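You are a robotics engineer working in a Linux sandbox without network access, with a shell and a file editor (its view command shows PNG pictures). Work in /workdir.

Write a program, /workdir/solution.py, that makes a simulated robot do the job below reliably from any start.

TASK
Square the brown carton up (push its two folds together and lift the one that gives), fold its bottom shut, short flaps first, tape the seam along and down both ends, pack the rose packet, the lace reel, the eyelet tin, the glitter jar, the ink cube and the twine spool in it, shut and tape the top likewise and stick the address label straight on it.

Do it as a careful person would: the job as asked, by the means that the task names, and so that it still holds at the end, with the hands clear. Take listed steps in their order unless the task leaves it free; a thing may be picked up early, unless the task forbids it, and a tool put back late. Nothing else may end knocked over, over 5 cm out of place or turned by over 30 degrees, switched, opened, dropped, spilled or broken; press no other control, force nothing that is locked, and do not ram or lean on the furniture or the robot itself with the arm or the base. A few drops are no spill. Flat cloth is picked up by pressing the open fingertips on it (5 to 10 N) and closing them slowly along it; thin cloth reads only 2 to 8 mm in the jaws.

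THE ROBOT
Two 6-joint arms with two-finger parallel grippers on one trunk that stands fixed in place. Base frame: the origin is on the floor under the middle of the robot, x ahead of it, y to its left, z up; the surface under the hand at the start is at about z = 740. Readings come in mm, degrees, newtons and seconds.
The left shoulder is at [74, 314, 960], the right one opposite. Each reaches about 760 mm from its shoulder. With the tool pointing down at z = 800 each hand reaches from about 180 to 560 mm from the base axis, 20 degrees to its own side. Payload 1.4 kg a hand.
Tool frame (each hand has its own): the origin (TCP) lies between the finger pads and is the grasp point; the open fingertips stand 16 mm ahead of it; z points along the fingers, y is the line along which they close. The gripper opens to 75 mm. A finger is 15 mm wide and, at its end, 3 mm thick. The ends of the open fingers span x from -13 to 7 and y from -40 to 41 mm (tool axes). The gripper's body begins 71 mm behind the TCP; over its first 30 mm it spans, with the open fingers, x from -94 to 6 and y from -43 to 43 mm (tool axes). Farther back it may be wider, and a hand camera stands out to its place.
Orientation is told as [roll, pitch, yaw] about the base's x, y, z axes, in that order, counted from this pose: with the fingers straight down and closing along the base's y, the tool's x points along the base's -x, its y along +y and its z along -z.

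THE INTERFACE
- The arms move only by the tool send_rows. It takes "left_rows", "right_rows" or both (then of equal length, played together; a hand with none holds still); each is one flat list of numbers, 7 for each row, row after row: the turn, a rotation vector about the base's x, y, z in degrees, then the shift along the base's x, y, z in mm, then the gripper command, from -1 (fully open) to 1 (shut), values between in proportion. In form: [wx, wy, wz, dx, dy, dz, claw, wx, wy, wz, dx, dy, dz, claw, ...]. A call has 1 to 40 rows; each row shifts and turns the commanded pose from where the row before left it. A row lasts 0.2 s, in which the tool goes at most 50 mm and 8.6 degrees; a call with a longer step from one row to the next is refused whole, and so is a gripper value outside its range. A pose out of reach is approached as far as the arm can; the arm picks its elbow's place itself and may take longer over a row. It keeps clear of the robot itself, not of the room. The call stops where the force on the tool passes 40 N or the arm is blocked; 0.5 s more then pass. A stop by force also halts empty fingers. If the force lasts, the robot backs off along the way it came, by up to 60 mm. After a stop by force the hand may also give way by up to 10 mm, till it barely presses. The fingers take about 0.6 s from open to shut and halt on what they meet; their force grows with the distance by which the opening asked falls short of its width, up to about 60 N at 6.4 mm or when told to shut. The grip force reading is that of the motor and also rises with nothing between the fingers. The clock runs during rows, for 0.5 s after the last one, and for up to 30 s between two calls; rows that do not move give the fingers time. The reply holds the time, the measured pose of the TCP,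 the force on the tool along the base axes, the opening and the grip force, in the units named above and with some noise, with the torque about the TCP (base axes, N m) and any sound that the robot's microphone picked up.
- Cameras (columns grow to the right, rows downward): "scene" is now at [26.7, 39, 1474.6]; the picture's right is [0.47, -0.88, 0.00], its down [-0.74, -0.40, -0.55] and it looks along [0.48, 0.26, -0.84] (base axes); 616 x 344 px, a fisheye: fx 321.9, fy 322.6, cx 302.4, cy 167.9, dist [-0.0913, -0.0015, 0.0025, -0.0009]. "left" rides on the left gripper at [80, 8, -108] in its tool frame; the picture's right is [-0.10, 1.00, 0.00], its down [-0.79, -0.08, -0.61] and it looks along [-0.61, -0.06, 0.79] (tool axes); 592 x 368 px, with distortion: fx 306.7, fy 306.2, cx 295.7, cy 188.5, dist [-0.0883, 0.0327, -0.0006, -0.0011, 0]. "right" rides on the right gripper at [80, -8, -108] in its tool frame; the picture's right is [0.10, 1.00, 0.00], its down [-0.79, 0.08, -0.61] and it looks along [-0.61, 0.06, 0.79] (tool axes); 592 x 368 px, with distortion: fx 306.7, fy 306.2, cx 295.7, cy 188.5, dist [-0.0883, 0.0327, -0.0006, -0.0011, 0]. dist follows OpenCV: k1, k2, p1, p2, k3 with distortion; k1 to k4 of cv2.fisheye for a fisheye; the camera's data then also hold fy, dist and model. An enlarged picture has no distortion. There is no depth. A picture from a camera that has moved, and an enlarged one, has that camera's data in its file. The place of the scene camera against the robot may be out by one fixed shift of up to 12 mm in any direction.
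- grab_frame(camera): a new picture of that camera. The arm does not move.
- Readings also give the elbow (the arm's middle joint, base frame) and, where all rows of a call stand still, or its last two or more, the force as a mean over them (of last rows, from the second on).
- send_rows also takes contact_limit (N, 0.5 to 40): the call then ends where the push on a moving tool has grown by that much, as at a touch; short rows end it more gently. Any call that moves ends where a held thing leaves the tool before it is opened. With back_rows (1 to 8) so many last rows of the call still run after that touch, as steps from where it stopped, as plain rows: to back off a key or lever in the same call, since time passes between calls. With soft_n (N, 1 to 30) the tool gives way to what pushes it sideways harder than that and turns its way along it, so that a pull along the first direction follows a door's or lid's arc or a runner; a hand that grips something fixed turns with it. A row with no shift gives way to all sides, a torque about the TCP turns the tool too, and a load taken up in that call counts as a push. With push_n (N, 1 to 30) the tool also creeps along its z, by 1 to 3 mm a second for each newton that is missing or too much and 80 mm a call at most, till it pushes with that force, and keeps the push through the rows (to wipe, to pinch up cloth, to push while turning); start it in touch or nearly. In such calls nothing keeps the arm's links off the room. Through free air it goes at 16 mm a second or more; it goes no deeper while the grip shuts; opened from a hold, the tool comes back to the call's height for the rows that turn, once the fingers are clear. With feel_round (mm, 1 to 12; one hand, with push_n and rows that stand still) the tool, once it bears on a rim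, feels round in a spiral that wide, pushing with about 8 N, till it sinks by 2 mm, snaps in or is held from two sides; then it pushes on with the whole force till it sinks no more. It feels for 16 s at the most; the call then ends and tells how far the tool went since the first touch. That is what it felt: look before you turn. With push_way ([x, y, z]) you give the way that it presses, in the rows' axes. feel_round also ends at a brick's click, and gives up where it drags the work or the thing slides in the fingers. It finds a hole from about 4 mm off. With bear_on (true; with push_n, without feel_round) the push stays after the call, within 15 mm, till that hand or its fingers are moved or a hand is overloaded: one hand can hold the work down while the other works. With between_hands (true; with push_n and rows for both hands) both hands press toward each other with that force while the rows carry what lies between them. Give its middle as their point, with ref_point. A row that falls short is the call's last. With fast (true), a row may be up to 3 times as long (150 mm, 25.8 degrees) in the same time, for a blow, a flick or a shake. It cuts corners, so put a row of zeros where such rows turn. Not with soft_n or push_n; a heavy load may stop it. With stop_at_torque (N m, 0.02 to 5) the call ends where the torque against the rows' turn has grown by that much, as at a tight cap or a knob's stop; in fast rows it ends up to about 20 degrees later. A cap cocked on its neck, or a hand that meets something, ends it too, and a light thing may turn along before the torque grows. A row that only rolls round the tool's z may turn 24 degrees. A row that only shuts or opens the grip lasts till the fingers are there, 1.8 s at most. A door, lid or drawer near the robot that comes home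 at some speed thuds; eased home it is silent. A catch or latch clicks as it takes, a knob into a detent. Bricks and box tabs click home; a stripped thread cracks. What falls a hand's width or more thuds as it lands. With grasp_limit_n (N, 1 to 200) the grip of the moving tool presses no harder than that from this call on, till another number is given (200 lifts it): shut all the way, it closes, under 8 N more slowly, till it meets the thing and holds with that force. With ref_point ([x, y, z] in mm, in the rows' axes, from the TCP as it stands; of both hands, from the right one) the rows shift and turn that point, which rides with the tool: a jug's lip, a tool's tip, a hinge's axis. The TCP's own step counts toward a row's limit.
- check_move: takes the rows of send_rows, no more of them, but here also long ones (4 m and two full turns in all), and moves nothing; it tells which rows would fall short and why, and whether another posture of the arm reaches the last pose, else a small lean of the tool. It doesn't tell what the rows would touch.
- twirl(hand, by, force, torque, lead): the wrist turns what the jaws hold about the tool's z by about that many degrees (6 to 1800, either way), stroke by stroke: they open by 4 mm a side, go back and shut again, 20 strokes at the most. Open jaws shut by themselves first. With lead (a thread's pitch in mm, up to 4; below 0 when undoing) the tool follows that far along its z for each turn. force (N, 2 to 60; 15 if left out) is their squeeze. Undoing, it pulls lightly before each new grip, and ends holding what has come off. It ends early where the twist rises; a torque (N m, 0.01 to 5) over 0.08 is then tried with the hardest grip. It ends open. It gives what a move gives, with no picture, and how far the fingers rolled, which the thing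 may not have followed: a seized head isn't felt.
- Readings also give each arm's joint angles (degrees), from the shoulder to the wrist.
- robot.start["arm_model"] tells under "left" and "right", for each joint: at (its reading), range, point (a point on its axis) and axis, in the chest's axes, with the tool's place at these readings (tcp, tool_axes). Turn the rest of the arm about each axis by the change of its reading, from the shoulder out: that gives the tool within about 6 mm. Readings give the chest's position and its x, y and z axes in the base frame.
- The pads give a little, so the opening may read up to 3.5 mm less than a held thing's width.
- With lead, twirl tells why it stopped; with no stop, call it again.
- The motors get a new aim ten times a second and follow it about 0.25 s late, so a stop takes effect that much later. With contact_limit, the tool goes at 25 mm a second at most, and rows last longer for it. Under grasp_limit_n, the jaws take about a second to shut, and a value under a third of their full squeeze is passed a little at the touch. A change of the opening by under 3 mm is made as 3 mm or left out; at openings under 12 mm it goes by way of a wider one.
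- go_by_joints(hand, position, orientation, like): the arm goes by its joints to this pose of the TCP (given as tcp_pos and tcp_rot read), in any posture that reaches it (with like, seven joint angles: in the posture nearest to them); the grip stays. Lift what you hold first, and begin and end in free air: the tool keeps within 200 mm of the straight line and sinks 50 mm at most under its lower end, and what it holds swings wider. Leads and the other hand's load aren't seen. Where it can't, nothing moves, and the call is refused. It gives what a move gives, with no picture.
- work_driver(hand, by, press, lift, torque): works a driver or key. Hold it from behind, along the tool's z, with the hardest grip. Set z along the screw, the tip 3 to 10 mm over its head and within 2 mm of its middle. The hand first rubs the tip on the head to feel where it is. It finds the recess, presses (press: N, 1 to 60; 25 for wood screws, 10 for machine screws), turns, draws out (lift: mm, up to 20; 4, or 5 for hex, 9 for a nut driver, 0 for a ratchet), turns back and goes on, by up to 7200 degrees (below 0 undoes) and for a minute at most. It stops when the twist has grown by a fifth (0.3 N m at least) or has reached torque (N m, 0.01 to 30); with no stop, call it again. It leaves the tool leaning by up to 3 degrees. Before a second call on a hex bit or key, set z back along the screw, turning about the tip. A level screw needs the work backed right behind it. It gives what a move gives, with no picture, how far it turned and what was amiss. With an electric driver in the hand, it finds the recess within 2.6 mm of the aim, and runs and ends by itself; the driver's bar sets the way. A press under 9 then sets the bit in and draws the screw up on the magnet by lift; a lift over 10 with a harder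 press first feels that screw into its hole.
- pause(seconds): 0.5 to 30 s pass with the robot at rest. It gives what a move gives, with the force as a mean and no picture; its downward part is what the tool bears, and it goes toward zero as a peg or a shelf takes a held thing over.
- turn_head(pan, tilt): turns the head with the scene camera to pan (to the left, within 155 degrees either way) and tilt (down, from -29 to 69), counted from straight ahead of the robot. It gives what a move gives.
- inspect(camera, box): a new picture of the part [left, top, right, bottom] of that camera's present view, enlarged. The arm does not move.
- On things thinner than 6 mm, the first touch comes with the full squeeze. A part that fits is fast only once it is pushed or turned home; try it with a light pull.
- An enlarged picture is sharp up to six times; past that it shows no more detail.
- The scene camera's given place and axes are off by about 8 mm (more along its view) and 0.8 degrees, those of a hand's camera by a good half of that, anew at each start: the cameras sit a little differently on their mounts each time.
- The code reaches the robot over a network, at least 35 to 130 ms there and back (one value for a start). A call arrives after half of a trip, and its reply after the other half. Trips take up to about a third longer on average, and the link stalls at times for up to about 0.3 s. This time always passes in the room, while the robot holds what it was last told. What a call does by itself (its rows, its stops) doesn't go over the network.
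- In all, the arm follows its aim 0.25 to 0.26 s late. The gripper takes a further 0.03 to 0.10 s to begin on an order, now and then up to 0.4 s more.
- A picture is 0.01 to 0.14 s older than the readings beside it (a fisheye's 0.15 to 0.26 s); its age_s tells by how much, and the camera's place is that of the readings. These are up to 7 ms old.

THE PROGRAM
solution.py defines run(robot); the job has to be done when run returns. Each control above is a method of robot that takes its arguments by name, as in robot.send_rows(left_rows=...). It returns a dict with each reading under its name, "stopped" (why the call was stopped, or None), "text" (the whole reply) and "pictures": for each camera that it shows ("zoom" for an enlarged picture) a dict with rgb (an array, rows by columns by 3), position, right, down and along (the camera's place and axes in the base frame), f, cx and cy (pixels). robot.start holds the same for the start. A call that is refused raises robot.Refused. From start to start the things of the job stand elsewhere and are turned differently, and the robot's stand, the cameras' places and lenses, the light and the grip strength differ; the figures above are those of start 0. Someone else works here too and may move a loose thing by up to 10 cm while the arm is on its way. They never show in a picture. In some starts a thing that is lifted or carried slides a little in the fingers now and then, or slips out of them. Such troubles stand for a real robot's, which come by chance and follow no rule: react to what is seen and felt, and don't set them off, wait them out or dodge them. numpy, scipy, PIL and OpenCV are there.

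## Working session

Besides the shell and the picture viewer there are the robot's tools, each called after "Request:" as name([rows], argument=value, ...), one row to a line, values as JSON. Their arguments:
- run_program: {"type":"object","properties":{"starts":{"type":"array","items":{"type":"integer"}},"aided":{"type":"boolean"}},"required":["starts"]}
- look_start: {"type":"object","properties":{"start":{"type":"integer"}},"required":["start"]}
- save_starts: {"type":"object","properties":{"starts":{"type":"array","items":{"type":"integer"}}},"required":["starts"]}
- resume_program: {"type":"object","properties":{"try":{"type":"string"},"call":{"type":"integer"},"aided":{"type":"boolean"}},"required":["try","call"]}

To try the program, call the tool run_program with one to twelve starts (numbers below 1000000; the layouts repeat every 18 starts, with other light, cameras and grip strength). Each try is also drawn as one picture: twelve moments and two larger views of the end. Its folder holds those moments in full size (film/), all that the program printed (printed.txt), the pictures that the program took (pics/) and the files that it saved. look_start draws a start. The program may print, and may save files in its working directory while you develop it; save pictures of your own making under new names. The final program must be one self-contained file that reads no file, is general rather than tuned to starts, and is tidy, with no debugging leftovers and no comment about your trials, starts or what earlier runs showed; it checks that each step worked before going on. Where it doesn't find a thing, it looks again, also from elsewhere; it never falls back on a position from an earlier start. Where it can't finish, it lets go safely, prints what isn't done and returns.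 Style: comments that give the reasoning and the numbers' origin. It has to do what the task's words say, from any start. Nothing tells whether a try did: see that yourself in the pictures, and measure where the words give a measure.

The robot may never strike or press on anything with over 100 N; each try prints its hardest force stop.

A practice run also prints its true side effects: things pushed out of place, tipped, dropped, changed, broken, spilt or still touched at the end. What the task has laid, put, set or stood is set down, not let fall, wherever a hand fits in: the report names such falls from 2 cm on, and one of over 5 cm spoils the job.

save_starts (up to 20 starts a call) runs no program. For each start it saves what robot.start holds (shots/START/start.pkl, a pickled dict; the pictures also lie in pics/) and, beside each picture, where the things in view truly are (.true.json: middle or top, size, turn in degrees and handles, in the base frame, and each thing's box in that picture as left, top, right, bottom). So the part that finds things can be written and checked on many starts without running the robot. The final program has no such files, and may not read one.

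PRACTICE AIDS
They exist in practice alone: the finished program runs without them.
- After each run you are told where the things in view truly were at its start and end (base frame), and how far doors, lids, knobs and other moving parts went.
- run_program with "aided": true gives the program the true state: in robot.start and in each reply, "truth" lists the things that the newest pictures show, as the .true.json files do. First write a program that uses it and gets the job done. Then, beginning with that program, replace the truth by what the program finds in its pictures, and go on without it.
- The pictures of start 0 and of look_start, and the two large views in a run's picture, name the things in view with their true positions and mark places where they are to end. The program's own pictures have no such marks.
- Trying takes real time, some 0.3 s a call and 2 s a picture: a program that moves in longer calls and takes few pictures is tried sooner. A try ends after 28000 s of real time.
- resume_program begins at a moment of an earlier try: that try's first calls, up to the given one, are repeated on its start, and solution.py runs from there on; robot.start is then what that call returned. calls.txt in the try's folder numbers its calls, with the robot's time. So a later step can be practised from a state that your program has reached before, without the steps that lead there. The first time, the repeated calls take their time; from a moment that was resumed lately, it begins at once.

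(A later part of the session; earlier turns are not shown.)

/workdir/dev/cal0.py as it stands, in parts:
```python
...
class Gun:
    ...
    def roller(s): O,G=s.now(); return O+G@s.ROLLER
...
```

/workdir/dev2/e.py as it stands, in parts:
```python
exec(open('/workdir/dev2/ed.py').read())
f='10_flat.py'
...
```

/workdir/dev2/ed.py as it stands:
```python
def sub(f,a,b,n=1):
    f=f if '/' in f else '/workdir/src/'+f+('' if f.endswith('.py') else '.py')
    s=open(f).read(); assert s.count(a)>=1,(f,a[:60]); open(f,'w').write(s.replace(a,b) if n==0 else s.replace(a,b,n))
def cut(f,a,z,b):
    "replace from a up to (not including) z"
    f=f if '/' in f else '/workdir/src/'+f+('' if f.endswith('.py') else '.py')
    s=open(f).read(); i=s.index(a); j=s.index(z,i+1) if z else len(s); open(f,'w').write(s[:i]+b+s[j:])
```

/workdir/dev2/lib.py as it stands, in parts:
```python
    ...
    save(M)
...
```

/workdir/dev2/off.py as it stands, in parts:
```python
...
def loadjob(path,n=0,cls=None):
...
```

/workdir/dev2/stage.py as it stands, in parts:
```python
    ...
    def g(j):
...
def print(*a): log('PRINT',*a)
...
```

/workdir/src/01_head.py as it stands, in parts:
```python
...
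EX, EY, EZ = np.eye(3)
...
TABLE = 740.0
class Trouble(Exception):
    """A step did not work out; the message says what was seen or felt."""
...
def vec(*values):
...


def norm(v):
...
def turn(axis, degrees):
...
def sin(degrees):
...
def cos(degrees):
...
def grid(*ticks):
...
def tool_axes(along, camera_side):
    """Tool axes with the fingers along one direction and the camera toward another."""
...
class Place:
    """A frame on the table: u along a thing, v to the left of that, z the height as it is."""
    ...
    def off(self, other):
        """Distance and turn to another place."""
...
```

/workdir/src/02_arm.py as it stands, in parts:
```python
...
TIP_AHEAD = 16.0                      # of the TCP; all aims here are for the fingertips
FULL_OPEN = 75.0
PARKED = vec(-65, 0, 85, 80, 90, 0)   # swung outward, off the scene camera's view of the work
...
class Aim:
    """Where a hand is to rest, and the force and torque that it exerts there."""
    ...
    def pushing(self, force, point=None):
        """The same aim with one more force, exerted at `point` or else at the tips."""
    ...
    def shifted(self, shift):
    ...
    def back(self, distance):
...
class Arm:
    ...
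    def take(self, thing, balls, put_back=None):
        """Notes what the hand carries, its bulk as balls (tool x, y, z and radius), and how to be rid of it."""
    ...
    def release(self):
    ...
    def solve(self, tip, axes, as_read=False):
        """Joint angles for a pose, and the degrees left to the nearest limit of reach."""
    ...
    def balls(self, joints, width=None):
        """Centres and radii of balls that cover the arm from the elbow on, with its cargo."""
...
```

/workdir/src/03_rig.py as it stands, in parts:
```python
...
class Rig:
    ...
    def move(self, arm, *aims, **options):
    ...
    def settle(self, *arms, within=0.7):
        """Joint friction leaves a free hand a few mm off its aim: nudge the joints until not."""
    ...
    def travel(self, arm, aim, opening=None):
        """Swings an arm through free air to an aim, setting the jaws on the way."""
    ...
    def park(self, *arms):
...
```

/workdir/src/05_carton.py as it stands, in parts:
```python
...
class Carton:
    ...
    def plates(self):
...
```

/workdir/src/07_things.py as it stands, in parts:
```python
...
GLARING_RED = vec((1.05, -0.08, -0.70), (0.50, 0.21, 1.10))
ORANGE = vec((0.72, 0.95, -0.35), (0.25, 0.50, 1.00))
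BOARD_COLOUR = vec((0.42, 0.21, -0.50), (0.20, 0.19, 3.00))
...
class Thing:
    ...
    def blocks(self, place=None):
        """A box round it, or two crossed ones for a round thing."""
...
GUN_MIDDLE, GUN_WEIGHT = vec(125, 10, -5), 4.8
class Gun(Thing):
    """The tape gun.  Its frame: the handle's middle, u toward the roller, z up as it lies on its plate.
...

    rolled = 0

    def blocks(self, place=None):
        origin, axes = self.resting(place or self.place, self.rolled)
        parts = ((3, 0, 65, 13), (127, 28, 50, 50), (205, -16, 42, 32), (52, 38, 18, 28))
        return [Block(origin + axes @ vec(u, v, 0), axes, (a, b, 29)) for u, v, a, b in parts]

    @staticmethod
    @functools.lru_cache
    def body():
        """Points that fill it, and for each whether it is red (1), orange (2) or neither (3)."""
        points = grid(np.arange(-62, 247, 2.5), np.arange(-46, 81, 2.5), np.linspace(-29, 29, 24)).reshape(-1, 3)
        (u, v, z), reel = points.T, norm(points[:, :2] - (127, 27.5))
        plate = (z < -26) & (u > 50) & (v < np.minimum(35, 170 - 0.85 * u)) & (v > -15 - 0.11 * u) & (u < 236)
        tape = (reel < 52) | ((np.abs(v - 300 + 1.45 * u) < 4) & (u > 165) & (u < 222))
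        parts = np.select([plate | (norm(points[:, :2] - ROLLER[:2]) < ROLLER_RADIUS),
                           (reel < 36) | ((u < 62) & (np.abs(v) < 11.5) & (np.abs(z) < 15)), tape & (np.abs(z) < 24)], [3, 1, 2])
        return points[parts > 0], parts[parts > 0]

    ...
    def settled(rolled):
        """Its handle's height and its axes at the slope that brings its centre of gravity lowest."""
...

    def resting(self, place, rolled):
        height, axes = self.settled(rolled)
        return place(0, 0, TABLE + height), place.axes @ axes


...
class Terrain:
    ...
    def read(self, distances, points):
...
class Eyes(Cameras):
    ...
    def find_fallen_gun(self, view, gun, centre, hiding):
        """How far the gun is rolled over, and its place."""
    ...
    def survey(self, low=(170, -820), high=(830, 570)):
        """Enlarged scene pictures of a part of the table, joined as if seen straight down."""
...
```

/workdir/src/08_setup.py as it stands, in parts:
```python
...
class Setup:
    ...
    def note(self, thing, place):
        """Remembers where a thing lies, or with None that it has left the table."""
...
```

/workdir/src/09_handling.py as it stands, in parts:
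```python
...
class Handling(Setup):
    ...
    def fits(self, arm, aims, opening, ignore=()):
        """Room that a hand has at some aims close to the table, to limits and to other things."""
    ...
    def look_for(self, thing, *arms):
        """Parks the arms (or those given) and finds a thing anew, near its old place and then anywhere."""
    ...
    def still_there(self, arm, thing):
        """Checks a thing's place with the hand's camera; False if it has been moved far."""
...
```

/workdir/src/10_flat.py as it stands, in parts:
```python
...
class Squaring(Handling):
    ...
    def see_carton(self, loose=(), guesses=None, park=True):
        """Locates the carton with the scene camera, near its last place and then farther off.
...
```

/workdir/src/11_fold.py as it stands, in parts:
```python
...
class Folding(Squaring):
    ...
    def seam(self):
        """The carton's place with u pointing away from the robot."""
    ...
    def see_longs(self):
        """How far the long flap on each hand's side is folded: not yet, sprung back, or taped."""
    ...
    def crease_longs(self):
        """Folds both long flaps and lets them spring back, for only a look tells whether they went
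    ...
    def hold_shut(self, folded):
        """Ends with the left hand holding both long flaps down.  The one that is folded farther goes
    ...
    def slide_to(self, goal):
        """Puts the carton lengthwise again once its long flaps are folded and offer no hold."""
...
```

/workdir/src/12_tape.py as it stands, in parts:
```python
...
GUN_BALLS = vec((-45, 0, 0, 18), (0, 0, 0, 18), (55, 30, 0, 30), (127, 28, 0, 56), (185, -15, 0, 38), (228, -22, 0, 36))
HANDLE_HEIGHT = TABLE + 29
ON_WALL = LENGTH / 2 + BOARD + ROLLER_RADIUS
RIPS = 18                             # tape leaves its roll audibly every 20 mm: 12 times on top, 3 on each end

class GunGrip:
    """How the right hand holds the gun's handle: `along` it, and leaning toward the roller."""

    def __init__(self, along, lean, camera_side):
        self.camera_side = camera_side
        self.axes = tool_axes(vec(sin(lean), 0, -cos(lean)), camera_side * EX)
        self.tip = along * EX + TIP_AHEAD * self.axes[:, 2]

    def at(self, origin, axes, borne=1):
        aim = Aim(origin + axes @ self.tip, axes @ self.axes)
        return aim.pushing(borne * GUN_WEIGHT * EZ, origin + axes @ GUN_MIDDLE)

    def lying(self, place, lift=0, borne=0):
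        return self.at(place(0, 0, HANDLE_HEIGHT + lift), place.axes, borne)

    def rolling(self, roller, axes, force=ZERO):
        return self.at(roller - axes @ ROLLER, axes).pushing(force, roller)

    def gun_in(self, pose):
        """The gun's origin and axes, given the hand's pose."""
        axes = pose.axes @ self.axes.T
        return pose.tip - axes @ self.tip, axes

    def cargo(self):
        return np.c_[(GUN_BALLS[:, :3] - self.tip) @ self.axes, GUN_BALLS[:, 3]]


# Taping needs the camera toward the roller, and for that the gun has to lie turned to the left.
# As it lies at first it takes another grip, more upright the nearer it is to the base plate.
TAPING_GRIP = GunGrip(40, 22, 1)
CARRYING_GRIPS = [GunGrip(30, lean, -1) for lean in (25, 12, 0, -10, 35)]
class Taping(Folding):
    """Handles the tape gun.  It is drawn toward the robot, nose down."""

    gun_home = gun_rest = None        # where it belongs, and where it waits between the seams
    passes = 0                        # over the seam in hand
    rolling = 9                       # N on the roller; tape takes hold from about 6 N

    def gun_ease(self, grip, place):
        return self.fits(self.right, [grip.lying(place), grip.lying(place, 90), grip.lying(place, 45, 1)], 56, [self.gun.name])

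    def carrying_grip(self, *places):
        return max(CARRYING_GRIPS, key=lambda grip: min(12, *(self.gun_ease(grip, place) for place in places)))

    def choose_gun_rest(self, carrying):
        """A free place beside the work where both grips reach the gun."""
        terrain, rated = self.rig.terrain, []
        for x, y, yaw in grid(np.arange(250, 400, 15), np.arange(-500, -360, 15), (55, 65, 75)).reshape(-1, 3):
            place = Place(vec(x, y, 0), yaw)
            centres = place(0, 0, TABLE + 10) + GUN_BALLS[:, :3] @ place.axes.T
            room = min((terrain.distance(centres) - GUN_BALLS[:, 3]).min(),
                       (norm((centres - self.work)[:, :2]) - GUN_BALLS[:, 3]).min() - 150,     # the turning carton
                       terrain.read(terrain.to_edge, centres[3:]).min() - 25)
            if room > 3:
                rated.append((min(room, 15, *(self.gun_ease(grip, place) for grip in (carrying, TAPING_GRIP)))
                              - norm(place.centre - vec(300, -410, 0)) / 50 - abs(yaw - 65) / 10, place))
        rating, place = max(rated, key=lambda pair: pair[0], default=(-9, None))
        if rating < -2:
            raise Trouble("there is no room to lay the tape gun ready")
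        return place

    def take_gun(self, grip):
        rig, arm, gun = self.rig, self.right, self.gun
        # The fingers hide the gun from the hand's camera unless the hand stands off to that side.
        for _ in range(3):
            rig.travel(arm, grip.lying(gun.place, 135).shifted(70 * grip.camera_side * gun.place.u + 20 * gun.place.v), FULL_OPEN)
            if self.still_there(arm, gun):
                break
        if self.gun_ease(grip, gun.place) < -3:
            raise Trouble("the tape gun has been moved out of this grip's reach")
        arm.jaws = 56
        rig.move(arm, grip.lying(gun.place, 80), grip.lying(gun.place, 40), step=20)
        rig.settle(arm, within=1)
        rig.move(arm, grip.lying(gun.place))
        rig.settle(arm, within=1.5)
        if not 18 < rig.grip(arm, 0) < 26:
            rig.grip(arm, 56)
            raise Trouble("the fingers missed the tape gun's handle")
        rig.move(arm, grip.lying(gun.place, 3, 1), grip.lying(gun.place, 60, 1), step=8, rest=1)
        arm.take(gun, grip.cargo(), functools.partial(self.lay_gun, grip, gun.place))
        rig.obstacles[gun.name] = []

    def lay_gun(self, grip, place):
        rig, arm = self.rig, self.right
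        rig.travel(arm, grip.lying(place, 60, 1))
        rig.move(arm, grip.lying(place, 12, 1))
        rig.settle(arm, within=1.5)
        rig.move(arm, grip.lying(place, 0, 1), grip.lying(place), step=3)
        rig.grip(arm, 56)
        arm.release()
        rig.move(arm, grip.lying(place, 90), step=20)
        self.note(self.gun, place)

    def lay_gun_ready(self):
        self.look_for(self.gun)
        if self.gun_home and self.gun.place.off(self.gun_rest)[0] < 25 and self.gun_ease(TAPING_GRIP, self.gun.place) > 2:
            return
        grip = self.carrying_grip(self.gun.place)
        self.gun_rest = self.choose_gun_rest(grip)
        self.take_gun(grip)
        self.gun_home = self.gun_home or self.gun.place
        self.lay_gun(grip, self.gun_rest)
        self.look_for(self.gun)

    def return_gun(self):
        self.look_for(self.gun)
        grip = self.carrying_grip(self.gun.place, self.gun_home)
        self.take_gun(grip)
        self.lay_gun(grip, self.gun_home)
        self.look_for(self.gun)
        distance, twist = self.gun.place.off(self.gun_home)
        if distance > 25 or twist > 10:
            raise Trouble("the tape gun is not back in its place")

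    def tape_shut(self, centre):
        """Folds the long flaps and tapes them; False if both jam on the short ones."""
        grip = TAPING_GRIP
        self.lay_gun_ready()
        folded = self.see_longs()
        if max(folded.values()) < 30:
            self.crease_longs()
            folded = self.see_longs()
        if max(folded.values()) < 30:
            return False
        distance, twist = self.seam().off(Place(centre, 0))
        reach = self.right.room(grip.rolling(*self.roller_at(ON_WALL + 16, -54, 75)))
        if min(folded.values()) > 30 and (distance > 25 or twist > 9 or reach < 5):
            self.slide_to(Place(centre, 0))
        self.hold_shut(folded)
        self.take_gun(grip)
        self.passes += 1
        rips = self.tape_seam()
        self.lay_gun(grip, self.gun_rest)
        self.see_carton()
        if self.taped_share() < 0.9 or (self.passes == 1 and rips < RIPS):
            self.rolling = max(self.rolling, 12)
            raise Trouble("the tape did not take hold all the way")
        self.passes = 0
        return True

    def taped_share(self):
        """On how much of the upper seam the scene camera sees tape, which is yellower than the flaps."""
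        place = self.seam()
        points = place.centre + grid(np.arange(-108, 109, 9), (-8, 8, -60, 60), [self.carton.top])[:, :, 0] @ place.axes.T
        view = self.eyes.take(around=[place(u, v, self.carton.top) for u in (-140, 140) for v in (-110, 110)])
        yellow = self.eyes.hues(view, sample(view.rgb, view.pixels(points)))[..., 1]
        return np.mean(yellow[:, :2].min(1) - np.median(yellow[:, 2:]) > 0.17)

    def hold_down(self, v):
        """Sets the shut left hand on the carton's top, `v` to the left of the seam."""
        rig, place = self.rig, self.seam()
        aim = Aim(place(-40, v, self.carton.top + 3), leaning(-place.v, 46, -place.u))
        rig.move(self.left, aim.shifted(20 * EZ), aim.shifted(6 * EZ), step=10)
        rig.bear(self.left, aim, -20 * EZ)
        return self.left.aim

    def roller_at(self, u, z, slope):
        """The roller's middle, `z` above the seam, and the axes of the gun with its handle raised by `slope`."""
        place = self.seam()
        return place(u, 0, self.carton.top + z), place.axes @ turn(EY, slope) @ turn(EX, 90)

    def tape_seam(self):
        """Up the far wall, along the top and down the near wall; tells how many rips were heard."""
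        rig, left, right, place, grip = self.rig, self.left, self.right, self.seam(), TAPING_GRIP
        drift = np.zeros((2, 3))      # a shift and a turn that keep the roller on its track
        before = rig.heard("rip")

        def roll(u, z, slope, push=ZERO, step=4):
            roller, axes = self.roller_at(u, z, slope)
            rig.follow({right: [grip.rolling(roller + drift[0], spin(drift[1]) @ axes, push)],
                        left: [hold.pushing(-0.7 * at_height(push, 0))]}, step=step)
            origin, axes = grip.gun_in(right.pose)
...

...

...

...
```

View /tmp/a.png

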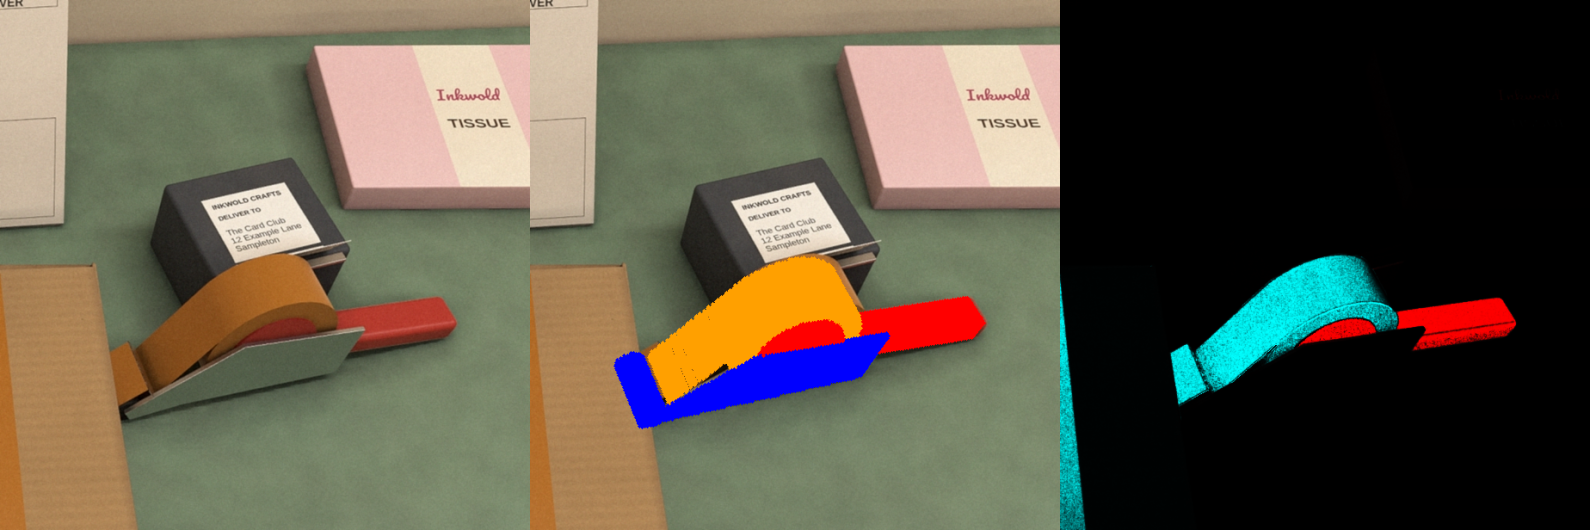

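```bash
cd /workdir; cp -r src /tmp/src_096; cat > /tmp/e3.py <<'E'
exec(open('/workdir/dev2/ed.py').read())
sub('07_things','ORANGE = vec((0.72, 0.95, -0.35), (0.25, 0.50, 1.00))','ORANGE = vec((0.64, 0.80, -0.30), (0.22, 0.40, 1.00))')
sub('07_things','''    def resting(self, place, rolled):
        height, axes = self.settled(rolled)
''','''    @staticmethod
    def resting(place, rolled):
        height, axes = Gun.settled(rolled)
''')
cut('12_tape','HANDLE_HEIGHT = ','ON_WALL = ','')
cut('12_tape','class GunGrip:','    def rolling(self, roller','''class GunGrip:
    """How the right hand holds the gun's handle: `along` it, and leaning toward the roller.

    It comes from above while the gun lies `rolled` over; for reach it may be `askew` round the handle.
    """

    def __init__(self, along, lean, camera_side, rolled=0, askew=0):
        self.camera_side, self.rolled, self.askew = camera_side, rolled, askew
        self.axes = turn(EX, -rolled) @ tool_axes(vec(sin(lean), 0, -cos(lean)), camera_side * EX)
        self.tip = along * EX + TIP_AHEAD * self.axes[:, 2]
        self.width = 30 if rolled % 180 else 22
        self.opening = self.width + 34

    def laying(self):
        """The same hold for laying the gun down.  One that lay rolled over is turned so far that it
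        topples on toward its plate; the lower finger then has little room to open."""
        other = copy.copy(self)
        other.askew, other.rolled = 0, {0: 0, 90: 30, 180: 114, -90: -30}[self.rolled]
        other.opening = self.width + 14 if self.rolled else self.opening
        return other

    def at(self, origin, axes, borne=1):
        aim = Aim(origin + axes @ self.tip, axes @ self.axes)
        return aim.pushing(borne * GUN_WEIGHT * EZ, origin + axes @ GUN_MIDDLE)

    def lying(self, place, lift=0, borne=0):
        origin, axes = Gun.resting(place, self.rolled)
        return self.at(origin + (lift + 4 * bool(self.rolled % 90)) * EZ, axes @ turn(EX, self.askew), borne)

''')
cut('12_tape','    gun_home = gun_rest = None','    def taped_share','''    gun_home = gun_rest = None        # where it belongs, and where it waits between the seams
    passes, taped = 0, False          # over the seam in hand, and whether the last one sounded right
    rolling = 9                       # N on the roller; tape takes hold from about 6 N

    def gun_ease(self, grip, *places):
        aims = [grip.lying(place, *at) for place in places for at in ((), (90,), (45, 1))]
        return self.fits(self.right, aims, grip.opening, [self.gun.name])

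    def carrying_grip(self, *places):
        return max(CARRYING_GRIPS, key=lambda grip: min(12, self.gun_ease(grip, *places)))

    def room_for_gun(self, place):
        terrain, radii = self.rig.terrain, GUN_BALLS[:, 3]
        centres = place(0, 0, TABLE + 10) + GUN_BALLS[:, :3] @ place.axes.T
        return min((terrain.distance(centres) - radii).min(),
                   (self.rig.obstacles["feeder"][0].distance(centres) - radii).min(),
                   (norm((centres - self.work)[:, :2]) - radii).min() - 150,                   # the turning carton
                   terrain.read(terrain.to_edge, centres[3:]).min() - 25)

    def choose_gun_rest(self):
        """A free place beside the work where both grips reach the gun."""
        grips, rated = (self.carrying_grip(self.gun.place), TAPING_GRIP), []
        for x, y, yaw in grid(np.arange(250, 400, 15), np.arange(-500, -360, 15), (55, 65, 75)).reshape(-1, 3):
            place = Place(vec(x, y, 0), yaw)
            room = self.room_for_gun(place)
            if room > 3:
                rated.append((min(room, 15, *(self.gun_ease(grip, place) for grip in grips))
                              - norm(place.centre - vec(300, -410, 0)) / 50 - abs(yaw - 65) / 10, place))
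        rating, place = max(rated, key=lambda pair: pair[0], default=(-9, None))
        if rating < -2:
            raise Trouble("there is no room to lay the tape gun ready")
        return place

    def see_gun(self):
        gun = self.gun
        if not gun.fallen and not gun.rolled:
            with contextlib.suppress(Trouble):
                return self.look_for(gun)
        self.rig.park()
        view = self.eyes.survey((170, -820), (830, -60))
        gun.rolled, place = self.eyes.find_fallen_gun(view, gun, vec(430, -390, 0), self.carton.plates())
        self.note(gun, place)
        if not gun.rolled:
            self.look_for(gun)

    def plan_gun_move(self, goal):
        """A grip and a place: the goal itself, or for a gun that lies badly a stage on the way there."""
        gun, arm = self.gun, self.right
        grip = self.carrying_grip(gun.place, goal)
        if not gun.rolled and self.gun_ease(grip, gun.place, goal) > -3:
            return grip, goal

        def takes(grip):
            aim = grip.lying(gun.place)
            centres, radii = arm.balls(arm.solve(aim.tip, aim.axes)[0], grip.opening)
            return self.gun_ease(grip, gun.place) > 0 and (gun.blocks()[1].distance(centres) - radii).min() > -8

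        grips = {}
        for askew, side, lean in itertools.product((0, 12, -12, 24, -24), (-1, 1), (25, 12, 0, 38, -12, -25)):
            if (side, lean) not in grips and takes(grip := GunGrip(25, lean, side, gun.rolled, askew)):
                grips[side, lean] = grip
        places = [Place(vec(x, y, 0), yaw) for x, y, yaw in
                  grid(np.arange(260, 540, 35), np.arange(-580, -220, 40), np.arange(-175, 180, 20)).reshape(-1, 3)]
        for least in (30, 5):                                   # a gun that topples needs room
            for place in sorted(places, key=lambda place: np.dot(place.off(self.gun_rest), (1, 2))):
                if self.room_for_gun(place) > least:
                    for grip in grips.values():
                        if self.gun_ease(grip.laying(), place) > 0:
                            return grip, place
        raise Trouble("the tape gun lies where the hand gets no hold on it")

    def take_gun(self, grip):
        rig, arm, gun = self.rig, self.right, self.gun
        for _ in range(3):
            # The fingers hide the gun from the hand's camera unless the hand stands off to that side.
            lookout = grip.lying(gun.place, 135).shifted(70 * grip.camera_side * gun.place.u + 20 * gun.place.v)
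            if gun.rolled or arm.room(lookout) < 0:
                rig.travel(arm, grip.lying(gun.place, 90), grip.opening)
                break
            rig.travel(arm, lookout, FULL_OPEN)
            if self.still_there(arm, gun):
                break
        if self.gun_ease(grip, gun.place) < -4:
            raise Trouble("the tape gun has been moved out of this grip's reach")
        self.gun_home = self.gun_home or gun.place
        arm.jaws = grip.opening
        rig.move(arm, grip.lying(gun.place, 80), grip.lying(gun.place, 40), step=20)
        rig.settle(arm, within=1)
        rig.move(arm, grip.lying(gun.place))
        rig.settle(arm, within=1.5)
        if abs(rig.grip(arm, 0) - grip.width) > 4:
            rig.grip(arm, grip.opening)
            raise Trouble("the fingers missed the tape gun's handle")
        rig.move(arm, grip.lying(gun.place, 3, 1), grip.lying(gun.place, 60, 1), step=8, rest=1)
        arm.take(gun, grip.cargo(), functools.partial(self.lay_gun, grip, gun.place))
        rig.obstacles[gun.name] = []

    def lay_gun(self, grip, place):
        rig, arm = self.rig, self.right
        rig.travel(arm, grip.lying(place, 60, 1))
        rig.move(arm, grip.lying(place, 12, 1))
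        rig.settle(arm, within=1.5)
        rig.move(arm, grip.lying(place, 0, 1), grip.lying(place), step=3)
        rig.grip(arm, grip.opening)
        arm.release()
        clear = arm.aim.back(55) if grip.rolled % 90 else arm.aim
        rig.move(arm, clear, clear.shifted(90 * EZ), step=20)
        self.gun.rolled = grip.rolled
        self.note(self.gun, place)

    def bring_gun(self, goal):
        for _ in range(6):
            self.see_gun()
            distance, twist = self.gun.place.off(goal)
            if distance < 18 and twist < 8 and not self.gun.rolled:
                return
            grip, place = self.plan_gun_move(goal)
            self.take_gun(grip)
            self.lay_gun(grip.laying(), place)
        raise Trouble("the tape gun does not come to lie where it is wanted")

    def return_gun(self):
        self.bring_gun(self.gun_home)

    def tape_shut(self, centre):
        """Folds the long flaps and tapes them; False if both jam on the short ones."""
        if not self.gun_home:
            self.see_gun()
            self.gun_rest = self.choose_gun_rest()
        self.bring_gun(self.gun_rest)
        if not self.taped:
            if not self.shut_longs(centre):
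                return False
            self.take_gun(TAPING_GRIP)
            self.passes += 1
            self.taped = self.tape_seam() >= RIPS or self.passes > 1
            self.lay_gun(TAPING_GRIP, self.gun_rest)
        self.see_carton()
        taped, self.taped = self.taped and self.taped_share() > 0.9, False
        if not taped:
            self.rolling = max(self.rolling, 12)
            raise Trouble("the tape did not take hold all the way")
        self.passes = 0
        return True

    def shut_longs(self, centre):
        folded = self.see_longs()
        if max(folded.values()) < 30:
            self.crease_longs()
            folded = self.see_longs()
        if max(folded.values()) < 30:
            return False
        distance, twist = self.seam().off(Place(centre, 0))
        reach = self.right.room(TAPING_GRIP.rolling(*self.roller_at(ON_WALL + 16, -54, 75)))
        if min(folded.values()) > 30 and (distance > 25 or twist > 9 or reach < 5):
            self.slide_to(Place(centre, 0))
        self.hold_shut(folded)
        return True

''')
E
python3 /tmp/e3.py; cat > /tmp/g4.py <<'E'
exec(open('/workdir/dev2/off.py').read())
j,D=loadjob('/workdir/runs/096_start27/k_fail.pkl',27); g=j.gun
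for a in j.rig.arms: a.reading=PARKED.copy(); a.aim=None; a.aim=a.pose
r=np.random.default_rng(0)
cases=[(90,577,-401,102)]+[(ro,r.uniform(300,560),r.uniform(-520,-300),r.uniform(0,170)) for ro in (0,90,180,-90)*4]+[(0,450,-300,-90),(0,560,-400,180),(180,450,-300,-90)]
for ro,x,y,yaw in cases:
    g.rolled=ro; j.note(g,Place(vec(x,y,0),yaw)); t=time.time()
    try: grip,p=j.plan_gun_move(j.gun_rest); s=f'lean {np.degrees(np.arcsin(grip.axes[0,2])):.0f} side {grip.camera_side} askew {grip.askew} -> {p.centre[:2]} {p.yaw} ease {j.gun_ease(grip,g.place):.0f} {j.gun_ease(grip.laying(),p):.0f} room {j.room_for_gun(p):.0f}'
    except Trouble as e: s=e
    print(ro,round(x),round(y),round(yaw),s,'%.1fs'%(time.time()-t))
E
python3 /tmp/g4.py
```

```text
90 577 -401 102 the tape gun lies where the hand gets no hold on it 0.5s
0 466 -461 7 lean 25 side -1 askew 0 -> [ 325. -440.] 65.0 ease 25 25 room 17 0.0s
90 304 -341 155 lean 0 side 1 askew 0 -> [ 365. -500.] 65.0 ease 13 1 room 66 0.2s
180 458 -360 92 lean -12 side -1 askew -12 -> [ 330. -460.] 45.0 ease 15 7 room 44 0.2s
-90 543 -341 0 the tape gun lies where the hand gets no hold on it 0.5s
0 523 -513 124 lean -12 side 1 askew 0 -> [ 330. -460.] 65.0 ease 16 23 room 38 0.1s
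90 346 -330 92 lean 38 side -1 askew 0 -> [ 365. -460.] 65.0 ease 2 1 room 48 0.2s
180 378 -427 5 lean -12 side -1 askew -12 -> [ 330. -460.] 45.0 ease 15 7 room 44 0.1s
-90 332 -372 110 lean 25 side 1 askew 0 -> [ 295. -420.] 5.0 ease 0 3 room 56 0.2s
0 460 -436 170 lean 0 side 1 askew 0 -> [ 330. -460.] 65.0 ease 20 22 room 38 0.1s
90 555 -369 111 the tape gun lies where the hand gets no hold on it 0.4s
180 479 -434 23 lean 25 side -1 askew 0 -> [ 400. -500.] 85.0 ease 25 0 room 49 0.2s
-90 488 -404 53 lean 38 side -1 askew 0 -> [ 330. -460.] 5.0 ease 17 5 room 61 0.2s
0 426 -324 159 lean 12 side 1 askew 0 -> [ 330. -460.] 65.0 ease 12 21 room 38 0.1s
90 393 -394 55 lean 38 side -1 askew 0 -> [ 365. -460.] 65.0 ease 20 1 room 48 0.2s
180 455 -446 67 lean -12 side -1 askew -12 -> [ 330. -460.] 45.0 ease 15 7 room 44 0.2s
-90 531 -470 106 lean -25 side 1 askew 0 -> [ 400. -540.] 125.0 ease 3 0 room 36 0.3s
0 450 -300 -90 lean 25 side -1 askew 0 -> [ 325. -440.] 65.0 ease 25 25 room 17 0.0s
0 560 -400 180 lean -25 side 1 askew 0 -> [ 330. -460.] 65.0 ease 10 23 room 38 0.1s
180 450 -300 -90 lean -12 side -1 askew -12 -> [ 330. -460.] 45.0 ease 7 7 room 44 0.2s
```

```bash
cd /workdir; wc -l src/*.py; cat src/12_tape.py
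```

```text
   131 src/01_head.py
   207 src/02_arm.py
   251 src/03_rig.py
    84 src/04_view.py
    83 src/05_carton.py
   268 src/06_eyes.py
   315 src/07_things.py
   101 src/08_setup.py
   262 src/09_handling.py
   296 src/10_flat.py
   178 src/11_fold.py
   315 src/12_tape.py
   209 src/13_pack.py
    78 src/14_label.py
    42 src/15_job.py
  2820 total


# --------------------------------------------------------------------------------- taping

GUN_BALLS = vec((-45, 0, 0, 18), (0, 0, 0, 18), (55, 30, 0, 30), (127, 28, 0, 56), (185, -15, 0, 38), (228, -22, 0, 36))
ON_WALL = LENGTH / 2 + BOARD + ROLLER_RADIUS
RIPS = 18                             # tape leaves its roll audibly every 20 mm: 12 times on top, 3 on each end


class GunGrip:
    """How the right hand holds the gun's handle: `along` it, and leaning toward the roller.

    It comes from above while the gun lies `rolled` over; for reach it may be `askew` round the handle.
    """

    def __init__(self, along, lean, camera_side, rolled=0, askew=0):
        self.camera_side, self.rolled, self.askew = camera_side, rolled, askew
        self.axes = turn(EX, -rolled) @ tool_axes(vec(sin(lean), 0, -cos(lean)), camera_side * EX)
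        self.tip = along * EX + TIP_AHEAD * self.axes[:, 2]
        self.width = 30 if rolled % 180 else 22
        self.opening = self.width + 34

    def laying(self):
        """The same hold for laying the gun down.  One that lay rolled over is turned so far that it
        topples on toward its plate; the lower finger then has little room to open."""
        other = copy.copy(self)
        other.askew, other.rolled = 0, {0: 0, 90: 30, 180: 114, -90: -30}[self.rolled]
        other.opening = self.width + 14 if self.rolled else self.opening
        return other

    def at(self, origin, axes, borne=1):
        aim = Aim(origin + axes @ self.tip, axes @ self.axes)
        return aim.pushing(borne * GUN_WEIGHT * EZ, origin + axes @ GUN_MIDDLE)

    def lying(self, place, lift=0, borne=0):
        origin, axes = Gun.resting(place, self.rolled)
        return self.at(origin + (lift + 4 * bool(self.rolled % 90)) * EZ, axes @ turn(EX, self.askew), borne)

    def rolling(self, roller, axes, force=ZERO):
        return self.at(roller - axes @ ROLLER, axes).pushing(force, roller)

    def gun_in(self, pose):
        """The gun's origin and axes, given the hand's pose."""
        axes = pose.axes @ self.axes.T
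        return pose.tip - axes @ self.tip, axes

    def cargo(self):
        return np.c_[(GUN_BALLS[:, :3] - self.tip) @ self.axes, GUN_BALLS[:, 3]]


# Taping needs the camera toward the roller, and for that the gun has to lie turned to the left.
# As it lies at first it takes another grip, more upright the nearer it is to the base plate.
TAPING_GRIP = GunGrip(40, 22, 1)
CARRYING_GRIPS = [GunGrip(30, lean, -1) for lean in (25, 12, 0, -10, 35)]


class Taping(Folding):
    """Handles the tape gun.  It is drawn toward the robot, nose down."""

    gun_home = gun_rest = None        # where it belongs, and where it waits between the seams
    passes, taped = 0, False          # over the seam in hand, and whether the last one sounded right
    rolling = 9                       # N on the roller; tape takes hold from about 6 N

    def gun_ease(self, grip, *places):
        aims = [grip.lying(place, *at) for place in places for at in ((), (90,), (45, 1))]
        return self.fits(self.right, aims, grip.opening, [self.gun.name])

    def carrying_grip(self, *places):
        return max(CARRYING_GRIPS, key=lambda grip: min(12, self.gun_ease(grip, *places)))

    def room_for_gun(self, place):
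        terrain, radii = self.rig.terrain, GUN_BALLS[:, 3]
        centres = place(0, 0, TABLE + 10) + GUN_BALLS[:, :3] @ place.axes.T
        return min((terrain.distance(centres) - radii).min(),
                   (self.rig.obstacles["feeder"][0].distance(centres) - radii).min(),
                   (norm((centres - self.work)[:, :2]) - radii).min() - 150,                   # the turning carton
                   terrain.read(terrain.to_edge, centres[3:]).min() - 25)

    def choose_gun_rest(self):
        """A free place beside the work where both grips reach the gun."""
        grips, rated = (self.carrying_grip(self.gun.place), TAPING_GRIP), []
        for x, y, yaw in grid(np.arange(250, 400, 15), np.arange(-500, -360, 15), (55, 65, 75)).reshape(-1, 3):
            place = Place(vec(x, y, 0), yaw)
            room = self.room_for_gun(place)
            if room > 3:
                rated.append((min(room, 15, *(self.gun_ease(grip, place) for grip in grips))
                              - norm(place.centre - vec(300, -410, 0)) / 50 - abs(yaw - 65) / 10, place))
        rating, place = max(rated, key=lambda pair: pair[0], default=(-9, None))
        if rating < -2:
            raise Trouble("there is no room to lay the tape gun ready")
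        return place

    def see_gun(self):
        gun = self.gun
        if not gun.fallen and not gun.rolled:
            with contextlib.suppress(Trouble):
                return self.look_for(gun)
        self.rig.park()
        view = self.eyes.survey((170, -820), (830, -60))
        gun.rolled, place = self.eyes.find_fallen_gun(view, gun, vec(430, -390, 0), self.carton.plates())
        self.note(gun, place)
        if not gun.rolled:
            self.look_for(gun)

    def plan_gun_move(self, goal):
        """A grip and a place: the goal itself, or for a gun that lies badly a stage on the way there."""
        gun, arm = self.gun, self.right
        grip = self.carrying_grip(gun.place, goal)
        if not gun.rolled and self.gun_ease(grip, gun.place, goal) > -3:
            return grip, goal

        def takes(grip):
            aim = grip.lying(gun.place)
            centres, radii = arm.balls(arm.solve(aim.tip, aim.axes)[0], grip.opening)
            return self.gun_ease(grip, gun.place) > 0 and (gun.blocks()[1].distance(centres) - radii).min() > -8

        grips = {}
        for askew, side, lean in itertools.product((0, 12, -12, 24, -24), (-1, 1), (25, 12, 0, 38, -12, -25)):
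            if (side, lean) not in grips and takes(grip := GunGrip(25, lean, side, gun.rolled, askew)):
                grips[side, lean] = grip
        places = [Place(vec(x, y, 0), yaw) for x, y, yaw in
                  grid(np.arange(260, 540, 35), np.arange(-580, -220, 40), np.arange(-175, 180, 20)).reshape(-1, 3)]
        for least in (30, 5):                                   # a gun that topples needs room
            for place in sorted(places, key=lambda place: np.dot(place.off(self.gun_rest), (1, 2))):
                if self.room_for_gun(place) > least:
                    for grip in grips.values():
                        if self.gun_ease(grip.laying(), place) > 0:
                            return grip, place
        raise Trouble("the tape gun lies where the hand gets no hold on it")

    def take_gun(self, grip):
        rig, arm, gun = self.rig, self.right, self.gun
        for _ in range(3):
            # The fingers hide the gun from the hand's camera unless the hand stands off to that side.
            lookout = grip.lying(gun.place, 135).shifted(70 * grip.camera_side * gun.place.u + 20 * gun.place.v)
            if gun.rolled or arm.room(lookout) < 0:
                rig.travel(arm, grip.lying(gun.place, 90), grip.opening)
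                break
            rig.travel(arm, lookout, FULL_OPEN)
            if self.still_there(arm, gun):
                break
        if self.gun_ease(grip, gun.place) < -4:
            raise Trouble("the tape gun has been moved out of this grip's reach")
        self.gun_home = self.gun_home or gun.place
        arm.jaws = grip.opening
        rig.move(arm, grip.lying(gun.place, 80), grip.lying(gun.place, 40), step=20)
        rig.settle(arm, within=1)
        rig.move(arm, grip.lying(gun.place))
        rig.settle(arm, within=1.5)
        if abs(rig.grip(arm, 0) - grip.width) > 4:
            rig.grip(arm, grip.opening)
            raise Trouble("the fingers missed the tape gun's handle")
        rig.move(arm, grip.lying(gun.place, 3, 1), grip.lying(gun.place, 60, 1), step=8, rest=1)
        arm.take(gun, grip.cargo(), functools.partial(self.lay_gun, grip, gun.place))
        rig.obstacles[gun.name] = []

    def lay_gun(self, grip, place):
        rig, arm = self.rig, self.right
        rig.travel(arm, grip.lying(place, 60, 1))
        rig.move(arm, grip.lying(place, 12, 1))
        rig.settle(arm, within=1.5)
        rig.move(arm, grip.lying(place, 0, 1), grip.lying(place), step=3)
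        rig.grip(arm, grip.opening)
        arm.release()
        clear = arm.aim.back(55) if grip.rolled % 90 else arm.aim
        rig.move(arm, clear, clear.shifted(90 * EZ), step=20)
        self.gun.rolled = grip.rolled
        self.note(self.gun, place)

    def bring_gun(self, goal):
        for _ in range(6):
            self.see_gun()
            distance, twist = self.gun.place.off(goal)
            if distance < 18 and twist < 8 and not self.gun.rolled:
                return
            grip, place = self.plan_gun_move(goal)
            self.take_gun(grip)
            self.lay_gun(grip.laying(), place)
        raise Trouble("the tape gun does not come to lie where it is wanted")

    def return_gun(self):
        self.bring_gun(self.gun_home)

    def tape_shut(self, centre):
        """Folds the long flaps and tapes them; False if both jam on the short ones."""
        if not self.gun_home:
            self.see_gun()
            self.gun_rest = self.choose_gun_rest()
        self.bring_gun(self.gun_rest)
        if not self.taped:
            if not self.shut_longs(centre):
                return False
            self.take_gun(TAPING_GRIP)
            self.passes += 1
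            self.taped = self.tape_seam() >= RIPS or self.passes > 1
            self.lay_gun(TAPING_GRIP, self.gun_rest)
        self.see_carton()
        taped, self.taped = self.taped and self.taped_share() > 0.9, False
        if not taped:
            self.rolling = max(self.rolling, 12)
            raise Trouble("the tape did not take hold all the way")
        self.passes = 0
        return True

    def shut_longs(self, centre):
        folded = self.see_longs()
        if max(folded.values()) < 30:
            self.crease_longs()
            folded = self.see_longs()
        if max(folded.values()) < 30:
            return False
        distance, twist = self.seam().off(Place(centre, 0))
        reach = self.right.room(TAPING_GRIP.rolling(*self.roller_at(ON_WALL + 16, -54, 75)))
        if min(folded.values()) > 30 and (distance > 25 or twist > 9 or reach < 5):
            self.slide_to(Place(centre, 0))
        self.hold_shut(folded)
        return True

    def taped_share(self):
        """On how much of the upper seam the scene camera sees tape, which is yellower than the flaps."""
        place = self.seam()
        points = place.centre + grid(np.arange(-108, 109, 9), (-8, 8, -60, 60), [self.carton.top])[:, :, 0] @ place.axes.T
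        view = self.eyes.take(around=[place(u, v, self.carton.top) for u in (-140, 140) for v in (-110, 110)])
        yellow = self.eyes.hues(view, sample(view.rgb, view.pixels(points)))[..., 1]
        return np.mean(yellow[:, :2].min(1) - np.median(yellow[:, 2:]) > 0.17)

    def hold_down(self, v):
        """Sets the shut left hand on the carton's top, `v` to the left of the seam."""
        rig, place = self.rig, self.seam()
        aim = Aim(place(-40, v, self.carton.top + 3), leaning(-place.v, 46, -place.u))
        rig.move(self.left, aim.shifted(20 * EZ), aim.shifted(6 * EZ), step=10)
        rig.bear(self.left, aim, -20 * EZ)
        return self.left.aim

    def roller_at(self, u, z, slope):
        """The roller's middle, `z` above the seam, and the axes of the gun with its handle raised by `slope`."""
        place = self.seam()
        return place(u, 0, self.carton.top + z), place.axes @ turn(EY, slope) @ turn(EX, 90)

    def tape_seam(self):
        """Up the far wall, along the top and down the near wall; tells how many rips were heard."""
        rig, left, right, place, grip = self.rig, self.left, self.right, self.seam(), TAPING_GRIP
        drift = np.zeros((2, 3))      # a shift and a turn that keep the roller on its track
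        before = rig.heard("rip")

        def roll(u, z, slope, push=ZERO, step=4):
            roller, axes = self.roller_at(u, z, slope)
            rig.follow({right: [grip.rolling(roller + drift[0], spin(drift[1]) @ axes, push)],
                        left: [hold.pushing(-0.7 * at_height(push, 0))]}, step=step)
            origin, axes = grip.gun_in(right.pose)
            missing = roller - origin - axes @ ROLLER
            if right.width < 15:
                raise Trouble("the tape gun slipped out of the fingers")
            if norm(missing) > 25:                              # it keeps within 10 mm
                raise Trouble("the tape gun's roller does not find the carton where it should be")
            drift[0] = np.clip(drift[0] + 0.5 * (missing - push * (missing @ push) / (push @ push + 1e-9)), -12, 12)
            drift[1] = np.clip(drift[1] + 0.5 * np.degrees(np.cross(axes[:, 2], -place.v)), -5, 5)
            self.rolled(grip, u, z, slope, (round(push @ place.u), round(push[2])), drift.ravel())
            return -missing[2]

        def press(way, due, *stops):
            """Rolls a stretch, and once more and harder if the rips that are due have not come."""
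            while True:
                for stop in stops:
                    roll(*stop, self.rolling * way)
                if rig.heard("rip") - before >= due or self.rolling >= 15:
                    return
                self.rolling += 3

        def along_top(*pairs):
            for pair in pairs:
                press(-EZ, 3 + (122 - pair[-1]) // 20, *[(u, ROLLER_RADIUS, np.interp(u, (-108, 60), (40, 70))) for u in pair])

        hold = left.aim.pushing(-6 * EZ)
        roller, axes = self.roller_at(120, 40, 60)
        rig.travel(right, grip.rolling(roller - 130 * place.v, axes))
        for stop in ((135, 36, 60), (162, 10, 63), (157, -25, 71), (152, -54, 75)):
            roll(*stop, step=15)
        roll(ON_WALL, -54, 75, -3 * place.u)
        for due, heights in enumerate(((-54,), (-46, -37, -28), (-21, -14)), 1):
            press(-place.u, due, *[(ON_WALL, z, 75) for z in heights])
        # The end walls jut out under the flaps, and a roller that cuts a corner gets caught there.
        roll(ON_WALL, -12, 74, -place.u)
        roll(ON_WALL + 3, 18, 68, step=6)
        roll(106, 20, 68, step=6)
        roll(106, ROLLER_RADIUS, 70, -4 * EZ)
        along_top((104, 90), (76, 62))
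        self.mark("half")
        # The tape holds the flaps now, and the left hand makes way.
        rig.lift_off(left, 20 * EZ + 12 * place.v)
        left.jaws = 0
        rig.shift(left, 50 * place.v)
        hold = self.hold_down(60)
        along_top(*np.linspace(48, -108, 12).reshape(-1, 2))
        # Pressed on within 8 mm of the top, the roller climbs back over the edge; so the top is felt.
        level = roll(-112, ROLLER_RADIUS, 40, -EZ)
        rig.lift_off(left, 20 * EZ)
        hold = self.hold_down(12)                               # held aside, the carton would turn away
        roll(-ON_WALL - 4, 14, 40, step=6)
        roll(-ON_WALL - 10, level - 16, 40, step=6)
        roll(-ON_WALL, level - 15, 40, 3 * place.u)
        for due, heights in enumerate(((-16,), (-24, -34), (-43, -52)), RIPS - 2):
            press(place.u, due, *[(-ON_WALL, level + z, 42) for z in heights])
        self.mark("near")
        rips = rig.heard("rip") - before
        for slope in (48, 54, 60):                              # this brings the blade down on the tape
            roll(-ON_WALL, level - 49, slope, 5 * place.u)
        for u, z in ((-150, -50), (-165, -20), (-165, 40)):
            roll(u, z, 62, step=8)
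        rig.lift_off(left, 60 * EZ + 60 * place.v)
        self.mark("taped")
        return rips

    def rolled(self, *a):
        pass
```

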